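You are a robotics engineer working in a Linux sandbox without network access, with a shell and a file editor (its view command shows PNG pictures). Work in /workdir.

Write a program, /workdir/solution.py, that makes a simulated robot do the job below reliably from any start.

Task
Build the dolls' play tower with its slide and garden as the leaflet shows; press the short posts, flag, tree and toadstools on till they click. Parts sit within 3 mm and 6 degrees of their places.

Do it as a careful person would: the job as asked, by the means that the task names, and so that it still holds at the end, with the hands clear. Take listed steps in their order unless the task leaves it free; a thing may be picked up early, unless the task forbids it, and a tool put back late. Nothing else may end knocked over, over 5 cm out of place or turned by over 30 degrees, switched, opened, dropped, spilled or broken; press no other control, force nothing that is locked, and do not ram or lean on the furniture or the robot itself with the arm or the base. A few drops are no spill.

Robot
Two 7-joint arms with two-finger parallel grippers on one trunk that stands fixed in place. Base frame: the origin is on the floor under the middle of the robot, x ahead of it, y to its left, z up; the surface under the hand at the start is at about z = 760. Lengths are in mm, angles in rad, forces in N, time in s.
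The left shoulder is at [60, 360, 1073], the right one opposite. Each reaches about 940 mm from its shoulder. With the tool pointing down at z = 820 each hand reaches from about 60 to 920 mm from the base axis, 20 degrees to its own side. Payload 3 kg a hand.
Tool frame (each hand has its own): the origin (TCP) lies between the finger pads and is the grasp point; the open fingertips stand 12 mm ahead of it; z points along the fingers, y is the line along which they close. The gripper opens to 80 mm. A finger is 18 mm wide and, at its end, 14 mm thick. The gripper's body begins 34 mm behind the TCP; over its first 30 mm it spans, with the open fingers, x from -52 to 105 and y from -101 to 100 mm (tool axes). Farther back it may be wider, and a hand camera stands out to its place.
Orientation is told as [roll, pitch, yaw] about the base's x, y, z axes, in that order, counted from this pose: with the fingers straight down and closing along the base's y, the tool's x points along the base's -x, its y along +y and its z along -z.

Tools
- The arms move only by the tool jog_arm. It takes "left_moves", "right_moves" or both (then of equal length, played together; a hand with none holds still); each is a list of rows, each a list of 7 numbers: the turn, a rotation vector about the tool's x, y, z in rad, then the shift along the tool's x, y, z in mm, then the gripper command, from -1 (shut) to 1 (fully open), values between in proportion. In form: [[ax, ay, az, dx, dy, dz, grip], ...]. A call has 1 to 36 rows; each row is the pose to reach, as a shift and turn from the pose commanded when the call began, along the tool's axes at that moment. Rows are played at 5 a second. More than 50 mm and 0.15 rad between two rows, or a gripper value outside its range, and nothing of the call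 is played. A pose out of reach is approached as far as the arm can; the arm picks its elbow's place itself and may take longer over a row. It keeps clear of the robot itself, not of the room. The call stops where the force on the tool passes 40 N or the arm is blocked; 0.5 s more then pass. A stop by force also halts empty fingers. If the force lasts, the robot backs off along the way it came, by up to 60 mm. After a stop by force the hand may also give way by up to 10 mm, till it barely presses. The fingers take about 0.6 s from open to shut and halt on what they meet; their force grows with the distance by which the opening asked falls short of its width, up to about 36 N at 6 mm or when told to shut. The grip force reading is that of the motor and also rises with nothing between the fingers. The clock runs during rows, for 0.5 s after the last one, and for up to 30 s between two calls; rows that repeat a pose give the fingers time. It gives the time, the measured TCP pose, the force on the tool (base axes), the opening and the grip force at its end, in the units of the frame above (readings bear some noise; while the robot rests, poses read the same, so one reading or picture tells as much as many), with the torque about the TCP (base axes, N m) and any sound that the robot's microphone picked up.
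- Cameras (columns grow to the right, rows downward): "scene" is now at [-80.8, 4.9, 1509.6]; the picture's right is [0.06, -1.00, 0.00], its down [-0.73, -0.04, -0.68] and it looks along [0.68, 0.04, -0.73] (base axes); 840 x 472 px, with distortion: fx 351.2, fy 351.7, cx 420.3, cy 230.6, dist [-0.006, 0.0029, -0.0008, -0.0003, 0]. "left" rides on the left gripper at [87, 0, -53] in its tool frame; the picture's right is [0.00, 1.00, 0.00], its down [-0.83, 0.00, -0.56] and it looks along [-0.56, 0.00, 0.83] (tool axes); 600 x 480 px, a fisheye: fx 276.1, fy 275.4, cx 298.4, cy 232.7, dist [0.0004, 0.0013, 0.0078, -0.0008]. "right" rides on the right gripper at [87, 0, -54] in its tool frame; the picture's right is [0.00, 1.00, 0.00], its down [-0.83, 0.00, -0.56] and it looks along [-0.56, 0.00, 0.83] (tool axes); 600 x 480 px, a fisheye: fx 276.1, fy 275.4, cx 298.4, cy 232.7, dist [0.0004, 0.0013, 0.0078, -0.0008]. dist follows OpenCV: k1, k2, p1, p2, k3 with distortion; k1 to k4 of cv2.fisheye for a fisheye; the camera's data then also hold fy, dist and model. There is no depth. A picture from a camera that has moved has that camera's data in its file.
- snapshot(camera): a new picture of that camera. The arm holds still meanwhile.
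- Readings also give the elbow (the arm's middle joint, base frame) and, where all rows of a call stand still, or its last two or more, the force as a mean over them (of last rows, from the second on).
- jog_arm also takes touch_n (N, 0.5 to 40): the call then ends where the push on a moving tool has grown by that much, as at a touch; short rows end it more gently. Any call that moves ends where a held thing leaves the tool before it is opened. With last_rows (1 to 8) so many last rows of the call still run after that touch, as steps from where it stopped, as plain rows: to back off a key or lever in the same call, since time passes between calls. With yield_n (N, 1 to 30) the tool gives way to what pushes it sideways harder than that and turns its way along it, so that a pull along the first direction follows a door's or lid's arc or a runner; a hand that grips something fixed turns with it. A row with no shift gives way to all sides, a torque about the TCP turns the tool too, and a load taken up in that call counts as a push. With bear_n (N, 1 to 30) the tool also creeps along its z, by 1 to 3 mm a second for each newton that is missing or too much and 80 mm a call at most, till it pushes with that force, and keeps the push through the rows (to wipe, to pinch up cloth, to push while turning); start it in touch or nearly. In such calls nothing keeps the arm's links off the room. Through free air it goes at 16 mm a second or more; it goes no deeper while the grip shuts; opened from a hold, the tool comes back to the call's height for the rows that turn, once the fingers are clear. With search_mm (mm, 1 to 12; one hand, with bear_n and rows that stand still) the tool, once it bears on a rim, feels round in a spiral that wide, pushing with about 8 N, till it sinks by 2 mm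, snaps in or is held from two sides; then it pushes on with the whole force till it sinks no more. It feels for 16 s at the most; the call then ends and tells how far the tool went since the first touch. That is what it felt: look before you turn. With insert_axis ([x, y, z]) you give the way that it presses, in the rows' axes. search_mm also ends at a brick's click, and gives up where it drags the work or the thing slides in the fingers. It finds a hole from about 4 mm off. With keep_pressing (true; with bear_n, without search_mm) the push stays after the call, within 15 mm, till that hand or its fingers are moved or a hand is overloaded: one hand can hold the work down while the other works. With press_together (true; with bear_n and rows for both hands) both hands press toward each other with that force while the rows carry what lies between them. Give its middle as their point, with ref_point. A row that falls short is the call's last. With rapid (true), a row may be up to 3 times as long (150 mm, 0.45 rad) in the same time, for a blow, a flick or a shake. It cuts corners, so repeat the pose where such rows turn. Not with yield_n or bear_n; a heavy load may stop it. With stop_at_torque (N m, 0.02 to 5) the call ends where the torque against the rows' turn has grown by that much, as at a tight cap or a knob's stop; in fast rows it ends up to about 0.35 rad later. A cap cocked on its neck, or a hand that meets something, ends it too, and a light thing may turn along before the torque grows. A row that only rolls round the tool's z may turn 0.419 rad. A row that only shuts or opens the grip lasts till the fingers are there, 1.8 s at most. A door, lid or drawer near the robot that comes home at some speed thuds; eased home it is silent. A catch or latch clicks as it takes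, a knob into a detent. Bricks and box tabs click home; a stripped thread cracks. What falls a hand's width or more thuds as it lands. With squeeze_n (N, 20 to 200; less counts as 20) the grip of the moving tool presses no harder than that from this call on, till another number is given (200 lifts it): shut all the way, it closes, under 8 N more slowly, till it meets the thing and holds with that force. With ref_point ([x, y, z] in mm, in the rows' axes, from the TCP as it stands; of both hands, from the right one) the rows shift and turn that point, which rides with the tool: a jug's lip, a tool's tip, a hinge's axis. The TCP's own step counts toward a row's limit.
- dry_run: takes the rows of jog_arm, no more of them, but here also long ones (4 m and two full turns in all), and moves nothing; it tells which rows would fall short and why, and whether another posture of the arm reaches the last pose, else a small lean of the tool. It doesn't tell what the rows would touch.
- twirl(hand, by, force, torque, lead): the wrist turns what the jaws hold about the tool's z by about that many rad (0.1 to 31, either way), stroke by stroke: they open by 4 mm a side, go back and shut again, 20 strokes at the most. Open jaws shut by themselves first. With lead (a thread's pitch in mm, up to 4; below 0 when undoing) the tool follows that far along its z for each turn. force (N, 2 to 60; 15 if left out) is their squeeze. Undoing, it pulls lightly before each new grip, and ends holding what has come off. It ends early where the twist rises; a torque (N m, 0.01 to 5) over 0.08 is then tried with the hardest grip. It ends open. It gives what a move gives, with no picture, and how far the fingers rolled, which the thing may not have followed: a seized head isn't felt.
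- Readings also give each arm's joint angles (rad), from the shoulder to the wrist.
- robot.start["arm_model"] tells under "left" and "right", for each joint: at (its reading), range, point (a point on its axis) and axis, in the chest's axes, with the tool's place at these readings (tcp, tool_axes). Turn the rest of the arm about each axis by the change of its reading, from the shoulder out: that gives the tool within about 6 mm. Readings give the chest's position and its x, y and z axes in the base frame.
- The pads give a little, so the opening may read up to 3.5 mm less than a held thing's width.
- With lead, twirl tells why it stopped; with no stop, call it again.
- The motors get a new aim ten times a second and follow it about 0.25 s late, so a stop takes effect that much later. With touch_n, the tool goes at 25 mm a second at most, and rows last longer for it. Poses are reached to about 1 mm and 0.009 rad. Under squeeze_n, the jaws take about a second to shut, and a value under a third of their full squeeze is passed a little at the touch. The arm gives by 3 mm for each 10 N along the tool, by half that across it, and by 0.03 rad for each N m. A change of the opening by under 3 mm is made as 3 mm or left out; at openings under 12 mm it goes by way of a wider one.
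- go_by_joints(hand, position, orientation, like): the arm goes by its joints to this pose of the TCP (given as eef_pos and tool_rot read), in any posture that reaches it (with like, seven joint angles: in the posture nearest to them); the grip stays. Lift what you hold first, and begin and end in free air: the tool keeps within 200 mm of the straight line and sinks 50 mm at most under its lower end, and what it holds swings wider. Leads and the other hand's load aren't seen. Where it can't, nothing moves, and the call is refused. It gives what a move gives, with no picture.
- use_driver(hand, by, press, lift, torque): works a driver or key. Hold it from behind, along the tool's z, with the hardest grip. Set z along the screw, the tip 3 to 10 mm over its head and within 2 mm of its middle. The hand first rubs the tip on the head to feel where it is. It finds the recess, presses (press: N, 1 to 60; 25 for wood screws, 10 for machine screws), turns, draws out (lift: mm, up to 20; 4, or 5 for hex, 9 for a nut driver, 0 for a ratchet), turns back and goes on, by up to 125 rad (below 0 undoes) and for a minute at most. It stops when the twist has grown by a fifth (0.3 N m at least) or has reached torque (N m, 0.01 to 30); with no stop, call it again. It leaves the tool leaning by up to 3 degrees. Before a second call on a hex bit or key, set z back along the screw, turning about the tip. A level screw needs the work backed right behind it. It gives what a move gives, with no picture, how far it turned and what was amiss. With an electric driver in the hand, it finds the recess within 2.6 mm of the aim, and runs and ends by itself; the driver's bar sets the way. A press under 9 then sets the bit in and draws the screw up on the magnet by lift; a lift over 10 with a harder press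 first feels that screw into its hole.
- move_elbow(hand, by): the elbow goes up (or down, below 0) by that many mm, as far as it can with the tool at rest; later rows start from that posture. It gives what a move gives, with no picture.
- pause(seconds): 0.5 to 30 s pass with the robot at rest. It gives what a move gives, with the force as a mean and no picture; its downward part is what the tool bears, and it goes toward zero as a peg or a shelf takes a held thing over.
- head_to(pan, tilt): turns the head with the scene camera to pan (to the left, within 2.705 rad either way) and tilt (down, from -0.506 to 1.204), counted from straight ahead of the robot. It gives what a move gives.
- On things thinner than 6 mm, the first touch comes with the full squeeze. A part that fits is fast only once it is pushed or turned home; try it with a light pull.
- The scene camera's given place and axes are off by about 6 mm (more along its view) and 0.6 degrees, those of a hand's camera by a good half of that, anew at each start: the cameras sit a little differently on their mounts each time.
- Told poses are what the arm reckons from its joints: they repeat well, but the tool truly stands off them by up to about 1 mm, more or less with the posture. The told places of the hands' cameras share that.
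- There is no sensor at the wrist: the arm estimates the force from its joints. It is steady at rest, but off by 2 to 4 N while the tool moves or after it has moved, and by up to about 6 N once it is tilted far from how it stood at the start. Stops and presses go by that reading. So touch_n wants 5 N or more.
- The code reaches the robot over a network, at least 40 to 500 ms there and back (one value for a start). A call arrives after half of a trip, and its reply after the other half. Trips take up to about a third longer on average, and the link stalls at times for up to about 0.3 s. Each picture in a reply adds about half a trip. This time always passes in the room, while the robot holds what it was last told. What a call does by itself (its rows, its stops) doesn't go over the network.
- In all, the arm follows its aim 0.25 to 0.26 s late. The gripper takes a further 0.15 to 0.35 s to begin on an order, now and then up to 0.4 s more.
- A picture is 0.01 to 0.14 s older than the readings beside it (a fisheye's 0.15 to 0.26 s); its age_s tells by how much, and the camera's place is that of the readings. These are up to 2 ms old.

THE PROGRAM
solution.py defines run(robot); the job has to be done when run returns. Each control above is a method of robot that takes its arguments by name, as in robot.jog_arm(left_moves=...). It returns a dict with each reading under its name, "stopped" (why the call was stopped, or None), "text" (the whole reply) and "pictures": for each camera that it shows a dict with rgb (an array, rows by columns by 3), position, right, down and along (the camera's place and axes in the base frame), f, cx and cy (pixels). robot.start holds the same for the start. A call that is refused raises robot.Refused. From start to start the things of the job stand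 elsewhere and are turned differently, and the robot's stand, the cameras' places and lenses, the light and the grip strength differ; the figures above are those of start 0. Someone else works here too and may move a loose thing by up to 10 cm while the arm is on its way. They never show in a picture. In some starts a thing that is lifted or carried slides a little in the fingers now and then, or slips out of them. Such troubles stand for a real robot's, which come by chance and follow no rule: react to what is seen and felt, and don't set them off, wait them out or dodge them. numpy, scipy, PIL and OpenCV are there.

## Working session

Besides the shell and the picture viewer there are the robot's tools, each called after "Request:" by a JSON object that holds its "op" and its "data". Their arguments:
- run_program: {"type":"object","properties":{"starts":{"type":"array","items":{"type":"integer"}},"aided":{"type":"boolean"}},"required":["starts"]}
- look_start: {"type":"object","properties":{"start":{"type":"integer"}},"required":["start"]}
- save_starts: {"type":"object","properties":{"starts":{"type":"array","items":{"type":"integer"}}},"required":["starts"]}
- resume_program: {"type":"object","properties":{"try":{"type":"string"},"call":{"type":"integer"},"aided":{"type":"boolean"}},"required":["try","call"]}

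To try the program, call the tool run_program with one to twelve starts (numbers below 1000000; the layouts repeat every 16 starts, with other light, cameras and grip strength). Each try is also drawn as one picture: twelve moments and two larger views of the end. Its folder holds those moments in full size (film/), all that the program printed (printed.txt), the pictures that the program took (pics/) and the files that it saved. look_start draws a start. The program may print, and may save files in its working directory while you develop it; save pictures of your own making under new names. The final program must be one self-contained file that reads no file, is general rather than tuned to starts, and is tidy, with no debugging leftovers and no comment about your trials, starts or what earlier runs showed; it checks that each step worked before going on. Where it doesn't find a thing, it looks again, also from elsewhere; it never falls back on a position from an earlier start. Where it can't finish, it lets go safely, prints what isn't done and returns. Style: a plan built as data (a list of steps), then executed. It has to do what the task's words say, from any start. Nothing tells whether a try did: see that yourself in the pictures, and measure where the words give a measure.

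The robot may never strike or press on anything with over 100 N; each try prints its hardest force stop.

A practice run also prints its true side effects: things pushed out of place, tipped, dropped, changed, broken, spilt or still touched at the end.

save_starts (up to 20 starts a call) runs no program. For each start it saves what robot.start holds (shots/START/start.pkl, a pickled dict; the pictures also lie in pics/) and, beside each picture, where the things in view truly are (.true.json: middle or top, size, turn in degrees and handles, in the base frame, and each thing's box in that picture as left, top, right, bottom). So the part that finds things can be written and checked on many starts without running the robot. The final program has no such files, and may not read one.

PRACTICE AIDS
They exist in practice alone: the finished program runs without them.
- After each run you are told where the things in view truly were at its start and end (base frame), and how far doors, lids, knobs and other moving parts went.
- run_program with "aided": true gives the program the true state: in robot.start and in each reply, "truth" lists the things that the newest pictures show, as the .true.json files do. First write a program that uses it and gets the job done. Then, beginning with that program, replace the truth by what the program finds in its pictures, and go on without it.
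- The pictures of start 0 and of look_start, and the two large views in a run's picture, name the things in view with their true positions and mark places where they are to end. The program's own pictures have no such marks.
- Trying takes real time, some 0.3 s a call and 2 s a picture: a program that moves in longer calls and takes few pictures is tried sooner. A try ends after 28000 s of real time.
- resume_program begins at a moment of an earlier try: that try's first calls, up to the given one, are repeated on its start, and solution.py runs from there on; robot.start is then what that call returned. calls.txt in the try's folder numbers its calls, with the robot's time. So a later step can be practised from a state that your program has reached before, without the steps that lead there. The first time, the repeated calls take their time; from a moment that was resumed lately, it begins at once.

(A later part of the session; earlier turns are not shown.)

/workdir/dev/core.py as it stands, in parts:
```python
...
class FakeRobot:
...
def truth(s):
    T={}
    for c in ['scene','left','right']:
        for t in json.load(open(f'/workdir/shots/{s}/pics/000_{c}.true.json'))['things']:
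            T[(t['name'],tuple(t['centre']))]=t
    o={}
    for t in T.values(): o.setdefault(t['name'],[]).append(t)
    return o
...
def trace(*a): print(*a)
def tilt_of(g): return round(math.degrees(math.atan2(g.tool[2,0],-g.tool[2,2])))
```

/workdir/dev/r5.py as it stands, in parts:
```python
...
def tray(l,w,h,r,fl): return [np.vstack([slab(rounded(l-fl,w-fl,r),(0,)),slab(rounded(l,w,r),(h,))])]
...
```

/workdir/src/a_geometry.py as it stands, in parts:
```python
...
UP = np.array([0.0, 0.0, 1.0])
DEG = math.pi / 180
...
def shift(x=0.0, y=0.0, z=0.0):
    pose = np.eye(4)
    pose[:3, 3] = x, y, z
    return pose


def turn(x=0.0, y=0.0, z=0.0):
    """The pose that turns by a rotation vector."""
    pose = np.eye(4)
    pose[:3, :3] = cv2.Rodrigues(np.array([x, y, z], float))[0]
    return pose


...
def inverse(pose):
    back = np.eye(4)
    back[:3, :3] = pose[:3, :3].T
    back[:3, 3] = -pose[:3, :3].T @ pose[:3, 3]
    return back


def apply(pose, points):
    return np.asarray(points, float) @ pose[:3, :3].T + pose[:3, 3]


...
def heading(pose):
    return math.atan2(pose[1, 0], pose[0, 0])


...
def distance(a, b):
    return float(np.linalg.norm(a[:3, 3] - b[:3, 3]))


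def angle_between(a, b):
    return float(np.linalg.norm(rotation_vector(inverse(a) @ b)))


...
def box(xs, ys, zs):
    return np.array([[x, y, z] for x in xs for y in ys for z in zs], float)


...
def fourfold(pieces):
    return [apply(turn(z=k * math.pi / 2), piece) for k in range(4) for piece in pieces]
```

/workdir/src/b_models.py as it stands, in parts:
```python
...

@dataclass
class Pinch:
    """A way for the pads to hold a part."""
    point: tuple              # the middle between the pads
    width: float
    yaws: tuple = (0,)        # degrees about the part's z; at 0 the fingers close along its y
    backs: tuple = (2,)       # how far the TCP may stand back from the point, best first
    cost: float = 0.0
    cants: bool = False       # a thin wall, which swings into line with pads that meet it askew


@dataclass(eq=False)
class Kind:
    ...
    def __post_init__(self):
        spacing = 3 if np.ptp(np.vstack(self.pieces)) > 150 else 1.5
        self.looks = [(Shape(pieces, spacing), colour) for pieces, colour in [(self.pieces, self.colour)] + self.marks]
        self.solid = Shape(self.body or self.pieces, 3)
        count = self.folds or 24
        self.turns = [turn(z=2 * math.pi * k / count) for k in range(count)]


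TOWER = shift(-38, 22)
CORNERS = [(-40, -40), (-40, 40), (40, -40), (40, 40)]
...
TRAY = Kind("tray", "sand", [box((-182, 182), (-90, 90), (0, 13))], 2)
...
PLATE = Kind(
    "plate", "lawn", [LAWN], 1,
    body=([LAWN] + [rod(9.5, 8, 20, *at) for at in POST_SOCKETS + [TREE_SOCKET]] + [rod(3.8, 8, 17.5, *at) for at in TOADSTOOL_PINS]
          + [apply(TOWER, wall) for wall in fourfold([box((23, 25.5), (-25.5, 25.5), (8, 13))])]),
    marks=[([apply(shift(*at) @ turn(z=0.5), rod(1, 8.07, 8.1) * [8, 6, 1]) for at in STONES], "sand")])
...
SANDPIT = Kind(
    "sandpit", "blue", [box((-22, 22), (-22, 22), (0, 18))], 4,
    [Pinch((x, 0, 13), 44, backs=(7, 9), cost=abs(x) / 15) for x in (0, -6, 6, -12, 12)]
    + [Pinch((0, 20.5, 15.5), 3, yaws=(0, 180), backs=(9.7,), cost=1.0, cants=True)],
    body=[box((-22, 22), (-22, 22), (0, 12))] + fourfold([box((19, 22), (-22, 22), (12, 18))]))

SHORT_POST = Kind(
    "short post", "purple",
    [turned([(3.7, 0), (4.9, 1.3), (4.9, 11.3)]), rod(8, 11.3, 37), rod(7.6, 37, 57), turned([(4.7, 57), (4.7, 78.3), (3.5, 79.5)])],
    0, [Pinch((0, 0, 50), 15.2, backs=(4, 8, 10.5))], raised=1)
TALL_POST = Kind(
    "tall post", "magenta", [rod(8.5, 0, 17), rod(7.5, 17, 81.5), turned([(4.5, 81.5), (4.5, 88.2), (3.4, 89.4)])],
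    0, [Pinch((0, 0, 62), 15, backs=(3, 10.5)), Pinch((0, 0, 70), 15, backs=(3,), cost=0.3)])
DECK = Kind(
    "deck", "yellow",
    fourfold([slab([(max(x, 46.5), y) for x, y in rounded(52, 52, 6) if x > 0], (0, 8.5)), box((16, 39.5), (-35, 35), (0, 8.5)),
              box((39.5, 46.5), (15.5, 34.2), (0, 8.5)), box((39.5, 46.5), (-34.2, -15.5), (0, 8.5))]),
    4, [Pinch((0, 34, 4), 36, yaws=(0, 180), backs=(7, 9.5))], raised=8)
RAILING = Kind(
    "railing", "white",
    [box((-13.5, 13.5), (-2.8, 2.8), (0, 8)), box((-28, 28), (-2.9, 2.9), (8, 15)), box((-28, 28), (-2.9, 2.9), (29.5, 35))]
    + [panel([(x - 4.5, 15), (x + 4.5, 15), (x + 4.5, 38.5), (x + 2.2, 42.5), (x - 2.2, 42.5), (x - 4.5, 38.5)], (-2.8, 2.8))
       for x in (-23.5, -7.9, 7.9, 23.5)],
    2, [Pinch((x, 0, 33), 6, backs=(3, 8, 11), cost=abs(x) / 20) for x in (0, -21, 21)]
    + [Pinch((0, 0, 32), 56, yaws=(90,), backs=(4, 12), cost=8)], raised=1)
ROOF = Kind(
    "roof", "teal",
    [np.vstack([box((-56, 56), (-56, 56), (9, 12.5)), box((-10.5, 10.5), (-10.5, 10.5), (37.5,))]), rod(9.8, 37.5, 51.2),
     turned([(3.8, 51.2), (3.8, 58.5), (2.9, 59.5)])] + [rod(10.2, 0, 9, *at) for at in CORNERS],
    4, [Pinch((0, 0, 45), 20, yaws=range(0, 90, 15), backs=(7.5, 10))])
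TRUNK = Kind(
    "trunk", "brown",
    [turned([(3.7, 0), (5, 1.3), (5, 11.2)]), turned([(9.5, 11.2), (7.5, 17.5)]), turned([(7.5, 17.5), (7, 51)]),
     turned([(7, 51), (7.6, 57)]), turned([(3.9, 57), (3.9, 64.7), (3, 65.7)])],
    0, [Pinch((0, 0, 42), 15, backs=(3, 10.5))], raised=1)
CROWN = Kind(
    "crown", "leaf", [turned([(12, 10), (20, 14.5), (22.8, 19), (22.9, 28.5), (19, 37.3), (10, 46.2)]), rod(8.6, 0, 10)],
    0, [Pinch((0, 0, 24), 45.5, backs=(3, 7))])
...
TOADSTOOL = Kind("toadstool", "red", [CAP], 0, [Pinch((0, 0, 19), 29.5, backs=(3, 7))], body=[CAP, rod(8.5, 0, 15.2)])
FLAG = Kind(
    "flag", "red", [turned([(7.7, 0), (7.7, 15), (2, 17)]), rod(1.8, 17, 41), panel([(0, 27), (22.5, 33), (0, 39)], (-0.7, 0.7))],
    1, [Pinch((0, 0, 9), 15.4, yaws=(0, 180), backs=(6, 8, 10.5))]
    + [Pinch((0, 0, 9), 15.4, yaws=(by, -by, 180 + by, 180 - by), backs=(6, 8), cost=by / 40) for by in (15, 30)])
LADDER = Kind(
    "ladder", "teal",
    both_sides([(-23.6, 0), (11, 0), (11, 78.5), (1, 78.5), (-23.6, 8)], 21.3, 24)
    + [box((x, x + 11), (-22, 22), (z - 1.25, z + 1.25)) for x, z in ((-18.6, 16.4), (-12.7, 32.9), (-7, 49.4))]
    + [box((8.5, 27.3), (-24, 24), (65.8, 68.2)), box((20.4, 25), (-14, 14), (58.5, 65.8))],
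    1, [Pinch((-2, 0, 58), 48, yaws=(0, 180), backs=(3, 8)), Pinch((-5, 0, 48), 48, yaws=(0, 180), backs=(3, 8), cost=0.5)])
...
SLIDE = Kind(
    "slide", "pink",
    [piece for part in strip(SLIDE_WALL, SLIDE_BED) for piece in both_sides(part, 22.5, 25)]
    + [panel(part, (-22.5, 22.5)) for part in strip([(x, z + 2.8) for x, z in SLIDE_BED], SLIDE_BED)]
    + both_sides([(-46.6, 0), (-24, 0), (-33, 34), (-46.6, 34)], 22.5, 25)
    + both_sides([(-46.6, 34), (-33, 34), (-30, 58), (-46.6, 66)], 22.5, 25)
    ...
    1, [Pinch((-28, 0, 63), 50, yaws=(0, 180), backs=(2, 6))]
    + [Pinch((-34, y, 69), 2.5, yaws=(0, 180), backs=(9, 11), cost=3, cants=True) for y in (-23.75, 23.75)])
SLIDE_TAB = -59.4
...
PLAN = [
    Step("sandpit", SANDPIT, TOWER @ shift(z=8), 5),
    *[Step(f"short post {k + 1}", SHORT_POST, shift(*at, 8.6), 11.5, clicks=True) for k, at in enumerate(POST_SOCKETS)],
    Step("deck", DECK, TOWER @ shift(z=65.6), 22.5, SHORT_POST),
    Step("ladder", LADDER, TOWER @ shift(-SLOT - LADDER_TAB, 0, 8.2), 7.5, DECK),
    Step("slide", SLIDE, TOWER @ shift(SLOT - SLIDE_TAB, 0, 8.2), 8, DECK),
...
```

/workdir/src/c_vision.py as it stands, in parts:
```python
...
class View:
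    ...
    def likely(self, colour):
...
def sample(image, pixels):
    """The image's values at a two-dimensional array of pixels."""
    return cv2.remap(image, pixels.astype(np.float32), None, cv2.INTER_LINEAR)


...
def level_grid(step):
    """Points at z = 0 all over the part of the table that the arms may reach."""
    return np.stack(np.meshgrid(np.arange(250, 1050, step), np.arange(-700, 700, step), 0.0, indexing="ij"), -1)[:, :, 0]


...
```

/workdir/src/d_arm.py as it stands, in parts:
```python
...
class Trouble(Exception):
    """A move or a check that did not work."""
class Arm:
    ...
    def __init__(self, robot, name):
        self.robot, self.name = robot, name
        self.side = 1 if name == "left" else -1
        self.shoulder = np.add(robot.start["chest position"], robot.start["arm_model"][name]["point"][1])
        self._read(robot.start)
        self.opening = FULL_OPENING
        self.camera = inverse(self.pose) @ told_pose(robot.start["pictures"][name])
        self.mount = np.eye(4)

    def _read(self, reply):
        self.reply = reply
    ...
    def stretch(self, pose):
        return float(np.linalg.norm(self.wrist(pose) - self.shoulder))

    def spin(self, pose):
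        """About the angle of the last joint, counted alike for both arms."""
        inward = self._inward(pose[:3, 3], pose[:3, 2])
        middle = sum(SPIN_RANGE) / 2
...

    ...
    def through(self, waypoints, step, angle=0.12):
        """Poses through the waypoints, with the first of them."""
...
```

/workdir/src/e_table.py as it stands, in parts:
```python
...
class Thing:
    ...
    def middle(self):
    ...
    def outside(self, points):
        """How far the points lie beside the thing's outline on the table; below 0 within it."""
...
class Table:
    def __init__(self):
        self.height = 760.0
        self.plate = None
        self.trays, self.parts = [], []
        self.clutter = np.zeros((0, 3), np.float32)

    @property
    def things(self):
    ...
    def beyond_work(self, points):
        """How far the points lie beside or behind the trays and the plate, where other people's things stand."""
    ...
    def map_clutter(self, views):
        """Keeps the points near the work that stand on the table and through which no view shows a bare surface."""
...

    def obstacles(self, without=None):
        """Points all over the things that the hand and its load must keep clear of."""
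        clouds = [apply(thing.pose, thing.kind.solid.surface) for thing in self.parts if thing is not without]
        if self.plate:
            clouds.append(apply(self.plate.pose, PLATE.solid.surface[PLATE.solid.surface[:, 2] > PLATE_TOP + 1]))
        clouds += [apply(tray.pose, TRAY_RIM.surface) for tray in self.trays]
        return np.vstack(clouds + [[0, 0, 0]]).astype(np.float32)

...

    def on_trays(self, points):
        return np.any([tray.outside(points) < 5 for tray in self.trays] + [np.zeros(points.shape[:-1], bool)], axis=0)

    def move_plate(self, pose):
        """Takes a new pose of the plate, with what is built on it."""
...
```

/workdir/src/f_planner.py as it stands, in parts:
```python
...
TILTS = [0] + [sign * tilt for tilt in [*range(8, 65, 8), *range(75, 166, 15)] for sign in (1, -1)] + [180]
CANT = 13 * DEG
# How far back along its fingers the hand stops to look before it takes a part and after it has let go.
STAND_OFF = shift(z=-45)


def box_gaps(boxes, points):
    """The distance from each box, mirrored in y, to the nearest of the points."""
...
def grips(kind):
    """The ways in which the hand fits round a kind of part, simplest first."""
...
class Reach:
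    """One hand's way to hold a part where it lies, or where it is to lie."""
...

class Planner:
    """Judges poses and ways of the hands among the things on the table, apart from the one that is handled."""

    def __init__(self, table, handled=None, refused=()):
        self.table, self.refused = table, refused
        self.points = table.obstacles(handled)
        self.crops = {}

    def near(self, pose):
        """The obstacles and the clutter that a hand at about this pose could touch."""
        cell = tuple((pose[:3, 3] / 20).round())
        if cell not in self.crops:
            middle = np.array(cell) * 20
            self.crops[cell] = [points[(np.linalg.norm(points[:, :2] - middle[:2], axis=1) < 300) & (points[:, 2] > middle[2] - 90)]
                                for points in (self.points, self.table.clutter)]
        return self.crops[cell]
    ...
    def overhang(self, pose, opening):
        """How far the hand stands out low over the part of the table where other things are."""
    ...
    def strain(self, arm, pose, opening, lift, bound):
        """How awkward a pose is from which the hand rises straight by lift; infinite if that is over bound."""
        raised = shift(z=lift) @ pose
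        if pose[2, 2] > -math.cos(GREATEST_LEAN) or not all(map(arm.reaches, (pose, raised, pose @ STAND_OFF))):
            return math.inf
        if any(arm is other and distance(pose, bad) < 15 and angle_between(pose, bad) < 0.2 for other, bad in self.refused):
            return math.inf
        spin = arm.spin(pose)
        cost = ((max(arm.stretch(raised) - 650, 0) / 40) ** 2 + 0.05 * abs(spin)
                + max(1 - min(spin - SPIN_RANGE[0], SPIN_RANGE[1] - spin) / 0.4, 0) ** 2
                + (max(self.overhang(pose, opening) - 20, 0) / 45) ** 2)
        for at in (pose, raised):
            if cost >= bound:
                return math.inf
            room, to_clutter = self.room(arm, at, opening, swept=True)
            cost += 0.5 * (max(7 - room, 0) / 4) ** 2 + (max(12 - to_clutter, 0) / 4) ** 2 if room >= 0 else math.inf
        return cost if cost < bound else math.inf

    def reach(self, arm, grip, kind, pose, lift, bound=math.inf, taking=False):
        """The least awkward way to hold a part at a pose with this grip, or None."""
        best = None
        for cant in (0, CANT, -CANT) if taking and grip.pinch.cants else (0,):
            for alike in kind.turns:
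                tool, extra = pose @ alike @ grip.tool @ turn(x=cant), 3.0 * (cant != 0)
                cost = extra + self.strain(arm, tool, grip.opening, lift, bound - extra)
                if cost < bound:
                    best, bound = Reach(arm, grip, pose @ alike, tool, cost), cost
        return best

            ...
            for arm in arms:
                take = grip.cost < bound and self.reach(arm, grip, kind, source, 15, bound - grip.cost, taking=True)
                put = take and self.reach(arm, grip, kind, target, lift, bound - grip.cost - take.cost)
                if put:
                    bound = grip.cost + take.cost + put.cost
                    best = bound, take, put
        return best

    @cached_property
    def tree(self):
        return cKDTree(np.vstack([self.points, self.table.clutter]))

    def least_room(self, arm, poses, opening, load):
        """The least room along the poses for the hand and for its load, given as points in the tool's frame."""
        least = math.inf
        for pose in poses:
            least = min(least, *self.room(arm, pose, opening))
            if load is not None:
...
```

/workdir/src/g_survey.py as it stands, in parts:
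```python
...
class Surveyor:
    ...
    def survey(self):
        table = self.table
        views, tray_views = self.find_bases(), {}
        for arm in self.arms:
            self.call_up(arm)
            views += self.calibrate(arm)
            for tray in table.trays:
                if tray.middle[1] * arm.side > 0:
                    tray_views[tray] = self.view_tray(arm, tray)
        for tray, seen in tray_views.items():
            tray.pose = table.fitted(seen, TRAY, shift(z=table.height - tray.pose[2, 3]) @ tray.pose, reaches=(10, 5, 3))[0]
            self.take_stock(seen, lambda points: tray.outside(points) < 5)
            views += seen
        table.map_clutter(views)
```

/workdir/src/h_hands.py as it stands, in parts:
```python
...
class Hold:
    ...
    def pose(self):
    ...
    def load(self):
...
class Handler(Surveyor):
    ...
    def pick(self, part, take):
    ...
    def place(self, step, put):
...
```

View /workdir/pics/v.png

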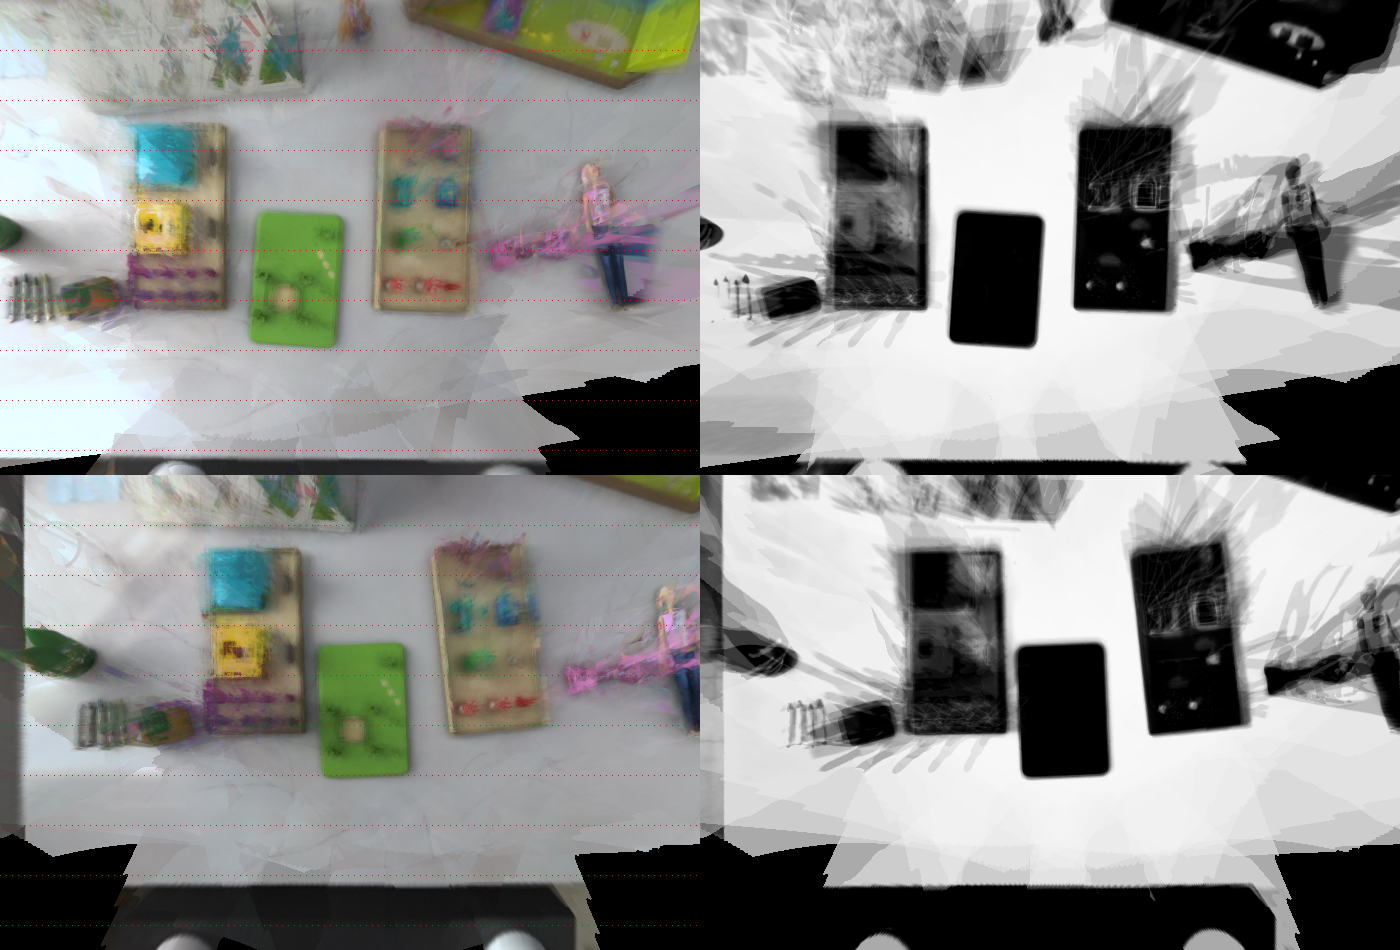

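```bash
cd /workdir && python - <<'EOF'
p='src/b_models.py'; s=open(p).read()
s=s.replace("""    cants: bool = False       # a thin wall, which swings into line with pads that meet it askew
""","""    cant: float = 0.0         # by how many degrees a thin wall swings into line with pads that meet it askew
""")
s=s.replace("cost=3, cants=True)","cost=3, cant=13)")
s=s.replace("""    [Pinch((x, 0, 13), 44, backs=(7, 9), cost=abs(x) / 15) for x in (0, -6, 6, -12, 12)]
    + [Pinch((0, 20.5, 15.5), 3, yaws=(0, 180), backs=(9.7,), cost=1.0, cants=True)],
    body=[box((-22, 22), (-22, 22), (0, 12))] + fourfold([box((19, 22), (-22, 22), (12, 18))]))
""","""    [Pinch((x, 0, 13), 44, backs=(7, 9), cost=abs(x) / 8) for x in (0, -8, 8)])
""")
s=s.replace("backs=(3, 8, 11), cost=abs(x) / 20) for x","backs=(3, 8, 11), cost=abs(x) / 20, cant=8) for x")
s=s.replace("""        self.turns = [turn(z=2 * math.pi * k / count) for k in range(count)]
""","""        self.turns = [turn(z=2 * math.pi * k / count) for k in range(count)]
        foot = self.solid.corners[self.solid.corners[:, 2] < 0.5]
        self.stands = np.ptp(foot[:, :2], axis=0).min() > 12
""")
open(p,'w').write(s)

p='src/e_table.py'; s=open(p).read()
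s=s.replace("""        self.clutter = np.zeros((0, 3), np.float32)
""","""        self.clutter = np.zeros((0, 3), np.float32)
        self.bare_spots, self.holders = [], []
""")
s=s.replace('''    def obstacles(self, without=None):
        """Points all over the things that the hand and its load must keep clear of."""
        clouds = [apply(thing.pose, thing.kind.solid.surface) for thing in self.parts if thing is not without]
''','''    def map_bare_spots(self, views):
        """Keeps places in front of the work where the table is bare all round."""
        grid = level_grid(8.0) + UP * self.height
        votes, voters = 0, 0.5
        for view in views:
            pixels = view.pixels(apply(inverse(view.pose), grid))
            shown = sample(view.open_part, pixels) > 0.9
            votes, voters = votes + shown * sample(view.likely("white"), pixels), voters + shown
        bare = ndimage.binary_erosion(votes / voters > 0.6, np.ones((17, 17)), border_value=1)
        spots = grid[::7, ::7][bare[::7, ::7]]
        self.bare_spots = spots[(self.beyond_work(spots) < 0) & (np.abs(spots[:, 1]) < 330)]

    def obstacles(self, without=(), ahead=()):
        """Points all over the things that the hand and its load must keep clear of, once the steps ahead are done."""
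        clouds = [apply(thing.pose, thing.kind.solid.surface) for thing in self.parts if thing not in without]
        clouds += [apply(self.plate.pose @ step.seat, step.kind.solid.surface) for step in ahead]
''')
s=s.replace('''    def on_trays(self, points):
        return np.any([tray.outside(points) < 5 for tray in self.trays] + [np.zeros(points.shape[:-1], bool)], axis=0)

''','''    def stands(self, part):
        """Lists (cost, pose) where the part could be set aside upright, best first."""
        others = np.array([other.middle[:2] for other in self.parts if other is not part]
                          + [(self.plate.pose @ step.seat)[:2, 3] for step in PLAN])
        found = [(4.0, pose) for kind, pose in self.holders
                 if kind is part.kind and np.linalg.norm(others - pose[:2, 3], axis=1).min() > 20]
        for spot in self.bare_spots if part.kind.stands else []:
            room = np.linalg.norm(others - spot[:2], axis=1).min()
            cost = (max(170 - room, 0) / 30) ** 2 + (np.linalg.norm(spot - self.plate.middle) / 300) ** 2
            yaws = np.arange(0, 2 * math.pi / part.kind.folds, math.pi / 2) if part.kind.folds else [0]
            found += [(cost, shift(*spot) @ turn(z=yaw)) for yaw in yaws]
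        return sorted(found, key=lambda stand: stand[0])[:20]

''')
open(p,'w').write(s)

p='src/g_survey.py'; s=open(p).read()
s=s.replace("""        table.map_clutter(views)
""","""        table.map_clutter(views)
        table.map_bare_spots(views)
        table.holders = [(part.kind, part.pose) for part in table.parts if not part.kind.stands]
""")
open(p,'w').write(s)

p='src/f_planner.py'; s=open(p).read()
s=s.replace("CANT = 13 * DEG\n","")
s=s.replace('''apart from the one that is handled."""

    def __init__(self, table, handled=None, refused=()):
        self.table, self.refused = table, refused
        self.points = table.obstacles(handled)
        self.crops = {}
''','''leaving out those that are handled."""

    def __init__(self, table, *handled, ahead=()):
        self.table = table
        self.points = table.obstacles(handled, ahead)
        self.crops, self.known = {}, {}
''')
s=s.replace("""        if any(arm is other and distance(pose, bad) < 15 and angle_between(pose, bad) < 0.2 for other, bad in self.refused):
            return math.inf
""","")
s=s.replace("""                + (max(self.overhang(pose, opening) - 20, 0) / 45) ** 2)
""","""                + (max(self.overhang(pose, opening) - 20, 0) / 45) ** 2
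                + sum(penalty for bad, penalty in arm.failures if distance(pose, bad) < 15 and angle_between(pose, bad) < 0.2))
""")
old=s[s.index("        best = None\n        for cant in"):s.index("    @cached_property\n    def tree")]
new='''        key = arm, grip, pose.tobytes(), lift
        best, tried = self.known.get(key, (None, 0.0))
        if not best and tried < bound:
            tried, cant = bound, grip.pinch.cant * DEG * taking
            for askew in (0, cant, -cant) if cant else (0,):
                for alike in kind.turns:
                    tool, extra = pose @ alike @ grip.tool @ turn(x=askew), 3.0 * (askew != 0)
                    cost = extra + self.strain(arm, tool, grip.opening, lift, (best.cost if best else bound) - extra)
                    if cost < math.inf:
                        best = Reach(arm, grip, pose @ alike, tool, cost)
            self.known[key] = best, tried
        return best if best and best.cost < bound else None

    def transfer(self, arms, part, target, travel, bound):
        """The best move under a bound of cost that brings a part to a pose in one grip, or None."""
        best = None
        for grip in grips(part.kind):
            for arm in arms:
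                take = self.reach(arm, grip, part.kind, part.pose, LIFT, bound - grip.cost, taking=True)
                put = take and self.reach(arm, grip, part.kind, target, travel + LIFT, bound - grip.cost - take.cost)
                if put:
                    best = Move(part, take, put, grip.cost + take.cost + put.cost)
                    bound = best.cost
        return best

'''
s=s.replace(old,new)
s=s.replace('''class Planner:''','''@dataclass
class Move:
    """A part's way from where it lies to its seat, or to where it is set aside."""
    part: Thing
    take: Reach
    put: Reach
    cost: float
    step: Step = None


class Planner:''')
s=s.replace("""STAND_OFF = shift(z=-45)
""","""STAND_OFF = shift(z=-45)
# How far a part rises plumb once it is free of what held it.
LIFT = 14.0
""")
open(p,'w').write(s)

p='src/d_arm.py'; s=open(p).read()
s=s.replace("""        self.mount = np.eye(4)
""","""        self.mount = np.eye(4)
        self.failures = []        # (pose, penalty) of what did not work
""")
open(p,'w').write(s)
EOF
cat > src/i_builder.py <<'EOF'
# ---------------------------------------------------------------------------
# Carrying out the plan
# ---------------------------------------------------------------------------

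DETOUR_COST = 3.5
WORST_COST = 60.0


class Builder(Handler):
    """Chooses the moves for each step and sees them through."""

    def loose(self, kind=None):
        return [part for part in self.table.parts if not part.step and kind in (None, part.kind)]

    def open_steps(self):
        return [step for step in PLAN if not any(part.step is step for part in self.table.parts)]

    def set_aside(self, part, bound):
        """The best move that stands a part where it can be taken to its seat later, or None."""
        table, best, steps = self.table, None, self.open_steps()
        step = next(step for step in steps if step.kind is part.kind)
        now, later = Planner(table, part), Planner(table, part, ahead=steps[:steps.index(step)])
        for cost, stand in table.stands(part):
            move = now.transfer(self.arms, part, stand, part.kind.raised, bound - cost)
            onward = move and later.transfer(self.arms, Thing(part.kind, stand), table.plate.pose @ step.seat, step.travel,
                                             bound - cost - move.cost)
            if onward:
                best = move
                best.cost = bound = cost + move.cost + onward.cost
        return best

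    def next_move(self, step):
        """The move that does the step, or one that makes way for it."""
        table, best, bound = self.table, None, WORST_COST
        seat = table.plate.pose @ step.seat
        for part in self.loose(step.kind):
            move = Planner(table, part).transfer(self.arms, part, seat, step.travel, bound)
            if move:
                best, bound, move.step = move, move.cost, step
        bound -= DETOUR_COST
        for part in self.loose(step.kind) if bound > 0 else []:
            move = self.set_aside(part, bound)
            if move:
                best, bound = move, move.cost
            for other in self.loose():
                if other is not part and min(distance(other.pose, part.pose), distance(other.pose, seat)) < 140:
                    freed = Planner(table, part, other).transfer(self.arms, part, seat, step.travel, bound)
                    move = freed and self.set_aside(other, bound - freed.cost)
                    if move:
                        best, bound = move, move.cost + freed.cost
        if not best:
            raise Trouble("no hand can bring the part to its place")
        return best

    def carry_out(self, step):
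        while step in self.open_steps():
            move = self.next_move(step)
            trace("==", move.part.kind.name, move.step and move.step.name, move.take.arm.name, round(math.acos(-move.take.tool[2, 2]) / DEG), move.take.grip.pinch.point, round(move.cost, 1))
            self.pick(move.part, move.take)
            self.place(move)


def run(robot):
    builder = Builder(robot)
    builder.survey()
    for step in PLAN:
        builder.carry_out(step)
EOF
cat > dev/synth.py <<'EOF'
from core import *
def synth(s):
    tr=truth(s); T=Table()
    def P(t,flip=0,dx=0): return shift(t['centre'][0],t['centre'][1],t['foot_top_z'][0])@turn(z=t['yaw']*DEG+flip)@shift(dx)
    T.plate=Thing(PLATE,P(tr['tower lawn plate'][0]))
    d=P(tr['tower deck'][0])@turn(z=np.pi/2); sp=P(tr['toy sandpit'][0])@turn(z=np.pi/2); d[2,3]=sp[2,3]=760
    T.trays=[Thing(TRAY,d@shift(23,-30)),Thing(TRAY,sp@shift(-42,45))]
    add=lambda k,p:T.parts.append(Thing(k,p))
    add(DECK,d@shift(z=12)); add(ROOF,d@shift(138,-2,4)); add(RAILING,d@shift(0,-94,5)); add(RAILING,d@shift(138,-94,5))
    for y in(36,-8,-52,-96): add(SHORT_POST,d@shift(-133,y,5)); add(TALL_POST,d@shift(-88,y,4))
    add(SANDPIT,sp@shift(z=4)); add(LADDER,P(tr['toy ladder'][0],np.pi,-1.8)); add(SLIDE,P(tr['slide chute'][0]))
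    add(TRUNK,sp@shift(-90,2,5)); add(CROWN,sp@shift(-89,91,4)); add(FLAG,sp@shift(-175,-2.5,4)@turn(z=-np.pi/2))
    add(TOADSTOOL,sp@shift(-175,48,4)); add(TOADSTOOL,sp@shift(-175,106,4))
    g=level_grid(56.).reshape(-1,3)+UP*760
    T.bare_spots=g[(T.beyond_work(g)<0)&(np.abs(g[:,1])<330)&(np.min([b.outside(g) for b in T.trays+[T.plate]],0)>68)&(g[:,0]>330)]
    T.holders=[(p.kind,p.pose) for p in T.parts if not p.kind.stands]
    c=np.stack(np.meshgrid(np.arange(-150,-60,8.),np.arange(-183,-85,8.),np.arange(16,180,8.)),-1).reshape(-1,3)
    c=c[np.abs(c[:,0]+112)<55-c[:,2]/5]
    T.clutter=apply(sp,c).astype(np.float32)
    st=pickle.load(open(f'/workdir/shots/{s}/start.pkl','rb')); b=Builder(FakeRobot(st)); b.table=T
    return b
if __name__=='__main__':
  for s in map(int,sys.argv[1:]):
    b=synth(s); T=b.table; print('start',s,T.plate.pose[:2,3],round(heading(T.plate.pose)/DEG))
    for st in PLAN:
      for _ in range(4):
        t=time.time()
        try: m=b.next_move(st)
        except Trouble:
            p=b.loose(st.kind)[0]; print(' ',st.name,'NONE',f'{time.time()-t:.1f}s'); p.step=st; p.pose=T.plate.pose@st.seat; break
        p=m.part; pl=Planner(T,p); g=m.take.grip
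        print(f' {st.name if m.step else "ASIDE "+p.kind.name:13s}{m.take.arm.name[0]} c{m.cost:5.1f} tilt{tilt_of(g):4d} g{g.cost:4.1f} | '+' | '.join(f'c{r.cost:4.1f} spin{r.arm.spin(r.tool)/DEG:5.0f} str{r.arm.stretch(r.tool):4.0f} room{pl.room(r.arm,r.tool,g.opening,True)[0]:5.1f},{pl.room(r.arm,r.tool,g.opening,True)[1]:3.0f} ov{pl.overhang(r.tool,g.opening):3.0f}' for r in(m.take,m.put)),f'{time.time()-t:.1f}s','' if m.step else m.put.part[:2,3])
        p.step=m.step; p.pose=m.put.part
        if m.step: break
EOF
cd dev; (python synth.py 0 1 2 3 4 5 6 7 > /tmp/s0.txt &  python synth.py 8 9 10 11 12 13 14 15 > /tmp/s1.txt; wait); cat /tmp/s0.txt /tmp/s1.txt | awk '/^start|NONE|ASIDE|sandpit/{print;next} {c=substr($0,18,5); if(c+0>4.5) print}' | cut -c1-160
```

```text
start 0 [542. 108.] -3
 ASIDE ladder r c  1.2 tilt   0 g 0.0 | c 0.1 spin  -67 str 613 room  7.6, 22 ov 12 | c 0.1 spin  -47 str 326 room 22.0, 22 ov 25 2.1s [362. -84.]
 sandpit      r c  3.1 tilt   0 g 0.6 | c 2.2 spin -164 str 584 room  0.5, 15 ov 58 | c 0.3 spin  -39 str 581 room  3.9, 22 ov  5 0.2s 
start 1 [692. -23.] -167
 ASIDE ladder r c  3.1 tilt   0 g 0.0 | c 0.1 spin  -80 str 623 room  8.2, 22 ov 12 | c 0.0 spin   43 str 404 room 22.0, 22 ov -0 3.5s [418. -28.]
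 sandpit      r c  3.4 tilt   0 g 0.6 | c 2.2 spin -177 str 616 room  0.5, 22 ov 58 | c 0.6 spin   13 str 664 room  3.9, 22 ov 39 0.2s 
start 2 [557. 105.] 161
 ASIDE ladder r c  1.3 tilt  -8 g 0.1 | c 0.2 spin  -74 str 664 room  7.4, 22 ov  5 | c 0.0 spin   51 str 348 room 22.0, 22 ov -0 1.6s [362. -28.]
 sandpit      r c  3.2 tilt   0 g 0.6 | c 2.2 spin -169 str 652 room  0.5, 20 ov 58 | c 0.5 spin  -32 str 597 room  3.9, 22 ov 36 0.2s 
 slide        r c  7.0 tilt -16 g 3.4 | c 3.5 spin  -78 str 676 room 22.0, 22 ov 18 | c 0.1 spin   71 str 559 room  5.9, 22 ov 20 0.0s 
start 3 [706.  -9.] -24
 ASIDE ladder r c  1.3 tilt   0 g 0.0 | c 0.1 spin  -80 str 631 room  8.3, 22 ov 12 | c 0.0 spin  -47 str 404 room 22.0, 22 ov -0 1.7s [418. -28.]
 sandpit      r c  3.1 tilt   0 g 0.6 | c 2.2 spin -177 str 625 room  0.5, 22 ov 58 | c 0.3 spin  -34 str 647 room  3.9, 22 ov 11 0.2s 
 slide        r c  5.1 tilt   0 g 3.6 | c 1.3 spin  -82 str 694 room 22.0, 22 ov 29 | c 0.3 spin -129 str 665 room  6.2, 22 ov 20 0.0s 
start 4 [630. -60.] -90
 ASIDE ladder r c  1.2 tilt   0 g 0.0 | c 0.1 spin  -81 str 619 room  7.6, 22 ov 13 | c 0.0 spin   37 str 368 room 22.0, 22 ov -0 1.6s [418. -84.]
 sandpit      r c  3.1 tilt   0 g 0.6 | c 2.2 spin -179 str 615 room  0.5, 22 ov 58 | c 0.3 spin   30 str 598 room  3.9, 22 ov 11 0.2s 
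 railing 2    l c  6.2 tilt  -8 g 0.7 | c 3.5 spin -162 str 604 room  4.1, 22 ov 33 | c 2.0 spin  -61 str 638 room 18.2, 22 ov 83 2.0s 
start 5 [630. -26.] 2
 ASIDE ladder r c  1.8 tilt   0 g 0.0 | c 0.5 spin  -85 str 675 room  7.5, 22 ov 12 | c 0.0 spin  -42 str 365 room 22.0, 22 ov -0 2.3s [362. -28.]
 sandpit      r c  3.6 tilt   0 g 0.6 | c 2.6 spin -182 str 677 room  0.5, 22 ov 58 | c 0.4 spin  -58 str 556 room  3.9, 22 ov  5 0.2s 
 slide        r c  7.9 tilt  16 g 3.4 | c 4.4 spin   89 str 695 room 22.0, 22 ov 37 | c 0.1 spin   26 str 655 room  5.9, 22 ov 20 0.1s 
start 6 [613.  36.] -91
 ASIDE ladder r c  1.3 tilt   0 g 0.0 | c 0.1 spin  -74 str 637 room  7.8, 22 ov 12 | c 0.0 spin  -38 str 408 room 22.0, 22 ov -0 1.8s [362.  28.]
 sandpit      r c  3.1 tilt   0 g 0.6 | c 2.2 spin -171 str 621 room  0.5, 22 ov 58 | c 0.3 spin   38 str 637 room  3.9, 22 ov 11 0.2s 
 railing 2    l c  4.8 tilt  16 g 1.5 | c 1.3 spin   11 str 636 room  4.6, 22 ov 68 | c 2.0 spin  -61 str 630 room  7.9, 22 ov 83 0.8s 
start 7 [614. -60.] -175
 ASIDE ladder r c  1.2 tilt   0 g 0.0 | c 0.1 spin  -84 str 621 room  7.5, 22 ov 13 | c 0.0 spin   24 str 311 room 22.0, 22 ov -0 1.7s [ 418. -196.]
 sandpit      r c  3.3 tilt   0 g 0.6 | c 2.2 spin -182 str 622 room  0.5, 22 ov 58 | c 0.5 spin   20 str 574 room  3.9, 22 ov 38 0.2s 
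start 8 [697.  87.] 177
 ASIDE ladder r c  2.6 tilt  -8 g 0.1 | c 0.1 spin  -68 str 663 room  7.1, 22 ov  5 | c 0.0 spin   46 str 464 room 22.0, 22 ov -0 3.4s [474.  28.]
 sandpit      r c  5.9 tilt   0 g 1.6 | c 2.2 spin -163 str 652 room  0.5, 15 ov 58 | c 2.1 spin   35 str 705 room  3.9, 22 ov 27 0.7s 
 slide        r c  5.7 tilt -24 g 3.9 | c 1.7 spin  -77 str 701 room 22.0, 22 ov 28 | c 0.0 spin   48 str 609 room  6.5, 22 ov 20 0.2s 
start 9 [619. -10.] -167
 ASIDE ladder r c  1.8 tilt  -8 g 0.1 | c 0.4 spin  -82 str 674 room  6.9, 22 ov  5 | c 0.0 spin   34 str 315 room 22.0, 22 ov -0 1.8s [ 418. -140.]
 sandpit      r c  3.5 tilt   0 g 0.6 | c 2.4 spin -177 str 670 room  0.5, 22 ov 58 | c 0.5 spin   16 str 606 room  3.9, 22 ov 40 0.2s 
 slide        r c  7.5 tilt -16 g 3.4 | c 4.1 spin  -86 str 691 room 22.0, 22 ov 19 | c 0.1 spin   23 str 493 room  5.9, 22 ov 20 0.0s 
 toadstool 1  l c  4.6 tilt -32 g 2.2 | c 1.5 spin    5 str 674 room  2.6, 22 ov 54 | c 0.9 spin  -53 str 541 room  2.4, 22 ov 38 5.9s 
start 10 [599.  48.] -91
 ASIDE ladder r c  1.3 tilt   0 g 0.0 | c 0.1 spin  -70 str 600 room  8.3, 22 ov 12 | c 0.0 spin  -38 str 408 room 22.0, 22 ov -0 2.1s [362.  28.]
 sandpit      r c  3.1 tilt   0 g 0.6 | c 2.2 spin -168 str 579 room  0.5, 20 ov 58 | c 0.3 spin   39 str 633 room  3.9, 22 ov 10 0.2s 
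 railing 2    l c  6.6 tilt   8 g 0.7 | c 3.8 spin -171 str 478 room  2.3, 22 ov  6 | c 2.0 spin  -64 str 589 room 18.2, 22 ov 83 2.1s 
start 11 [525. -73.] -8
 ASIDE ladder r c  1.6 tilt   0 g 0.0 | c 0.1 spin  -78 str 577 room  8.3, 22 ov 12 | c 0.1 spin   10 str 225 room 22.0, 22 ov 31 1.6s [ 362. -308.]
 sandpit      r c  3.1 tilt   0 g 0.6 | c 2.2 spin -176 str 569 room  0.5, 22 ov 58 | c 0.3 spin  -46 str 451 room  3.9, 22 ov  7 0.2s 
start 12 [658. -42.] -9
 ASIDE ladder r c  1.5 tilt   0 g 0.0 | c 0.3 spin  -79 str 669 room  7.6, 22 ov 12 | c 0.0 spin  -39 str 486 room 22.0, 22 ov  3 2.1s [418.  84.]
 sandpit      r c  3.2 tilt   0 g 0.6 | c 2.2 spin -176 str 661 room  0.5, 22 ov 58 | c 0.3 spin   41 str 578 room  3.9, 22 ov 22 0.2s 
 slide        r c  7.4 tilt  16 g 3.4 | c 3.8 spin   94 str 682 room 22.0, 22 ov 37 | c 0.2 spin   33 str 665 room  5.9, 22 ov 20 0.0s 
start 13 [ 635. -103.] 162
 ASIDE ladder r c  1.2 tilt   0 g 0.0 | c 0.1 spin  -87 str 567 room  8.3, 22 ov 12 | c 0.0 spin   24 str 311 room 22.0, 22 ov -0 1.8s [ 418. -196.]
 sandpit      r c  3.3 tilt   0 g 0.6 | c 2.3 spin -186 str 574 room  0.5, 22 ov 58 | c 0.5 spin  -52 str 562 room  3.9, 22 ov 37 0.2s 
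 toadstool 1  l c  5.9 tilt -24 g 1.5 | c 0.9 spin   -5 str 661 room  2.3, 22 ov 39 | c 3.5 spin  -85 str 701 room  2.9, 22 ov 62 16.2s 
 toadstool 2  l c  5.6 tilt -32 g 2.2 | c 1.7 spin   -2 str 693 room  3.6, 22 ov 46 | c 1.7 spin  -75 str 617 room  0.6, 22 ov 45 6.8s 
start 14 [672.  35.] -88
 ASIDE ladder r c  1.9 tilt  -8 g 0.1 | c 0.5 spin  -78 str 678 room  7.7, 22 ov  5 | c 0.0 spin  -46 str 424 room 22.0, 22 ov -0 1.7s [418.  28.]
 sandpit      r c  3.9 tilt   0 g 0.6 | c 2.4 spin -172 str 670 room  0.5, 22 ov 58 | c 1.0 spin   32 str 683 room  3.9, 22 ov 11 0.2s 
 slide        r c  7.7 tilt -16 g 3.4 | c 4.2 spin  -81 str 693 room 22.0, 22 ov 19 | c 0.1 spin  -67 str 599 room  5.9, 22 ov 16 0.1s 
 railing 2    l c  4.8 tilt -24 g 0.9 | c 1.9 spin   12 str 673 room 10.2, 22 ov 77 | c 2.0 spin  -74 str 615 room 11.5, 22 ov 83 0.2s 
start 15 [623. -64.] -93
 ASIDE ladder r c  1.4 tilt   0 g 0.0 | c 0.1 spin  -83 str 629 room  7.0, 22 ov 12 | c 0.0 spin   37 str 368 room 22.0, 22 ov -0 1.7s [418. -84.]
 sandpit      r c  3.1 tilt   0 g 0.6 | c 2.2 spin -181 str 627 room  0.5, 22 ov 58 | c 0.3 spin   33 str 592 room  3.9, 22 ov 11 0.2s 
 slide        r c  4.6 tilt -16 g 3.4 | c 1.0 spin  -90 str 689 room 22.0, 22 ov 29 | c 0.1 spin  -68 str 508 room  5.9, 22 ov 16 0.0s 
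 railing 2    l c  4.6 tilt   0 g 1.6 | c 0.9 spin -160 str 606 room  2.7, 22 ov 39 | c 2.0 spin  -63 str 643 room  9.1, 22 ov 83 0.9s 
```

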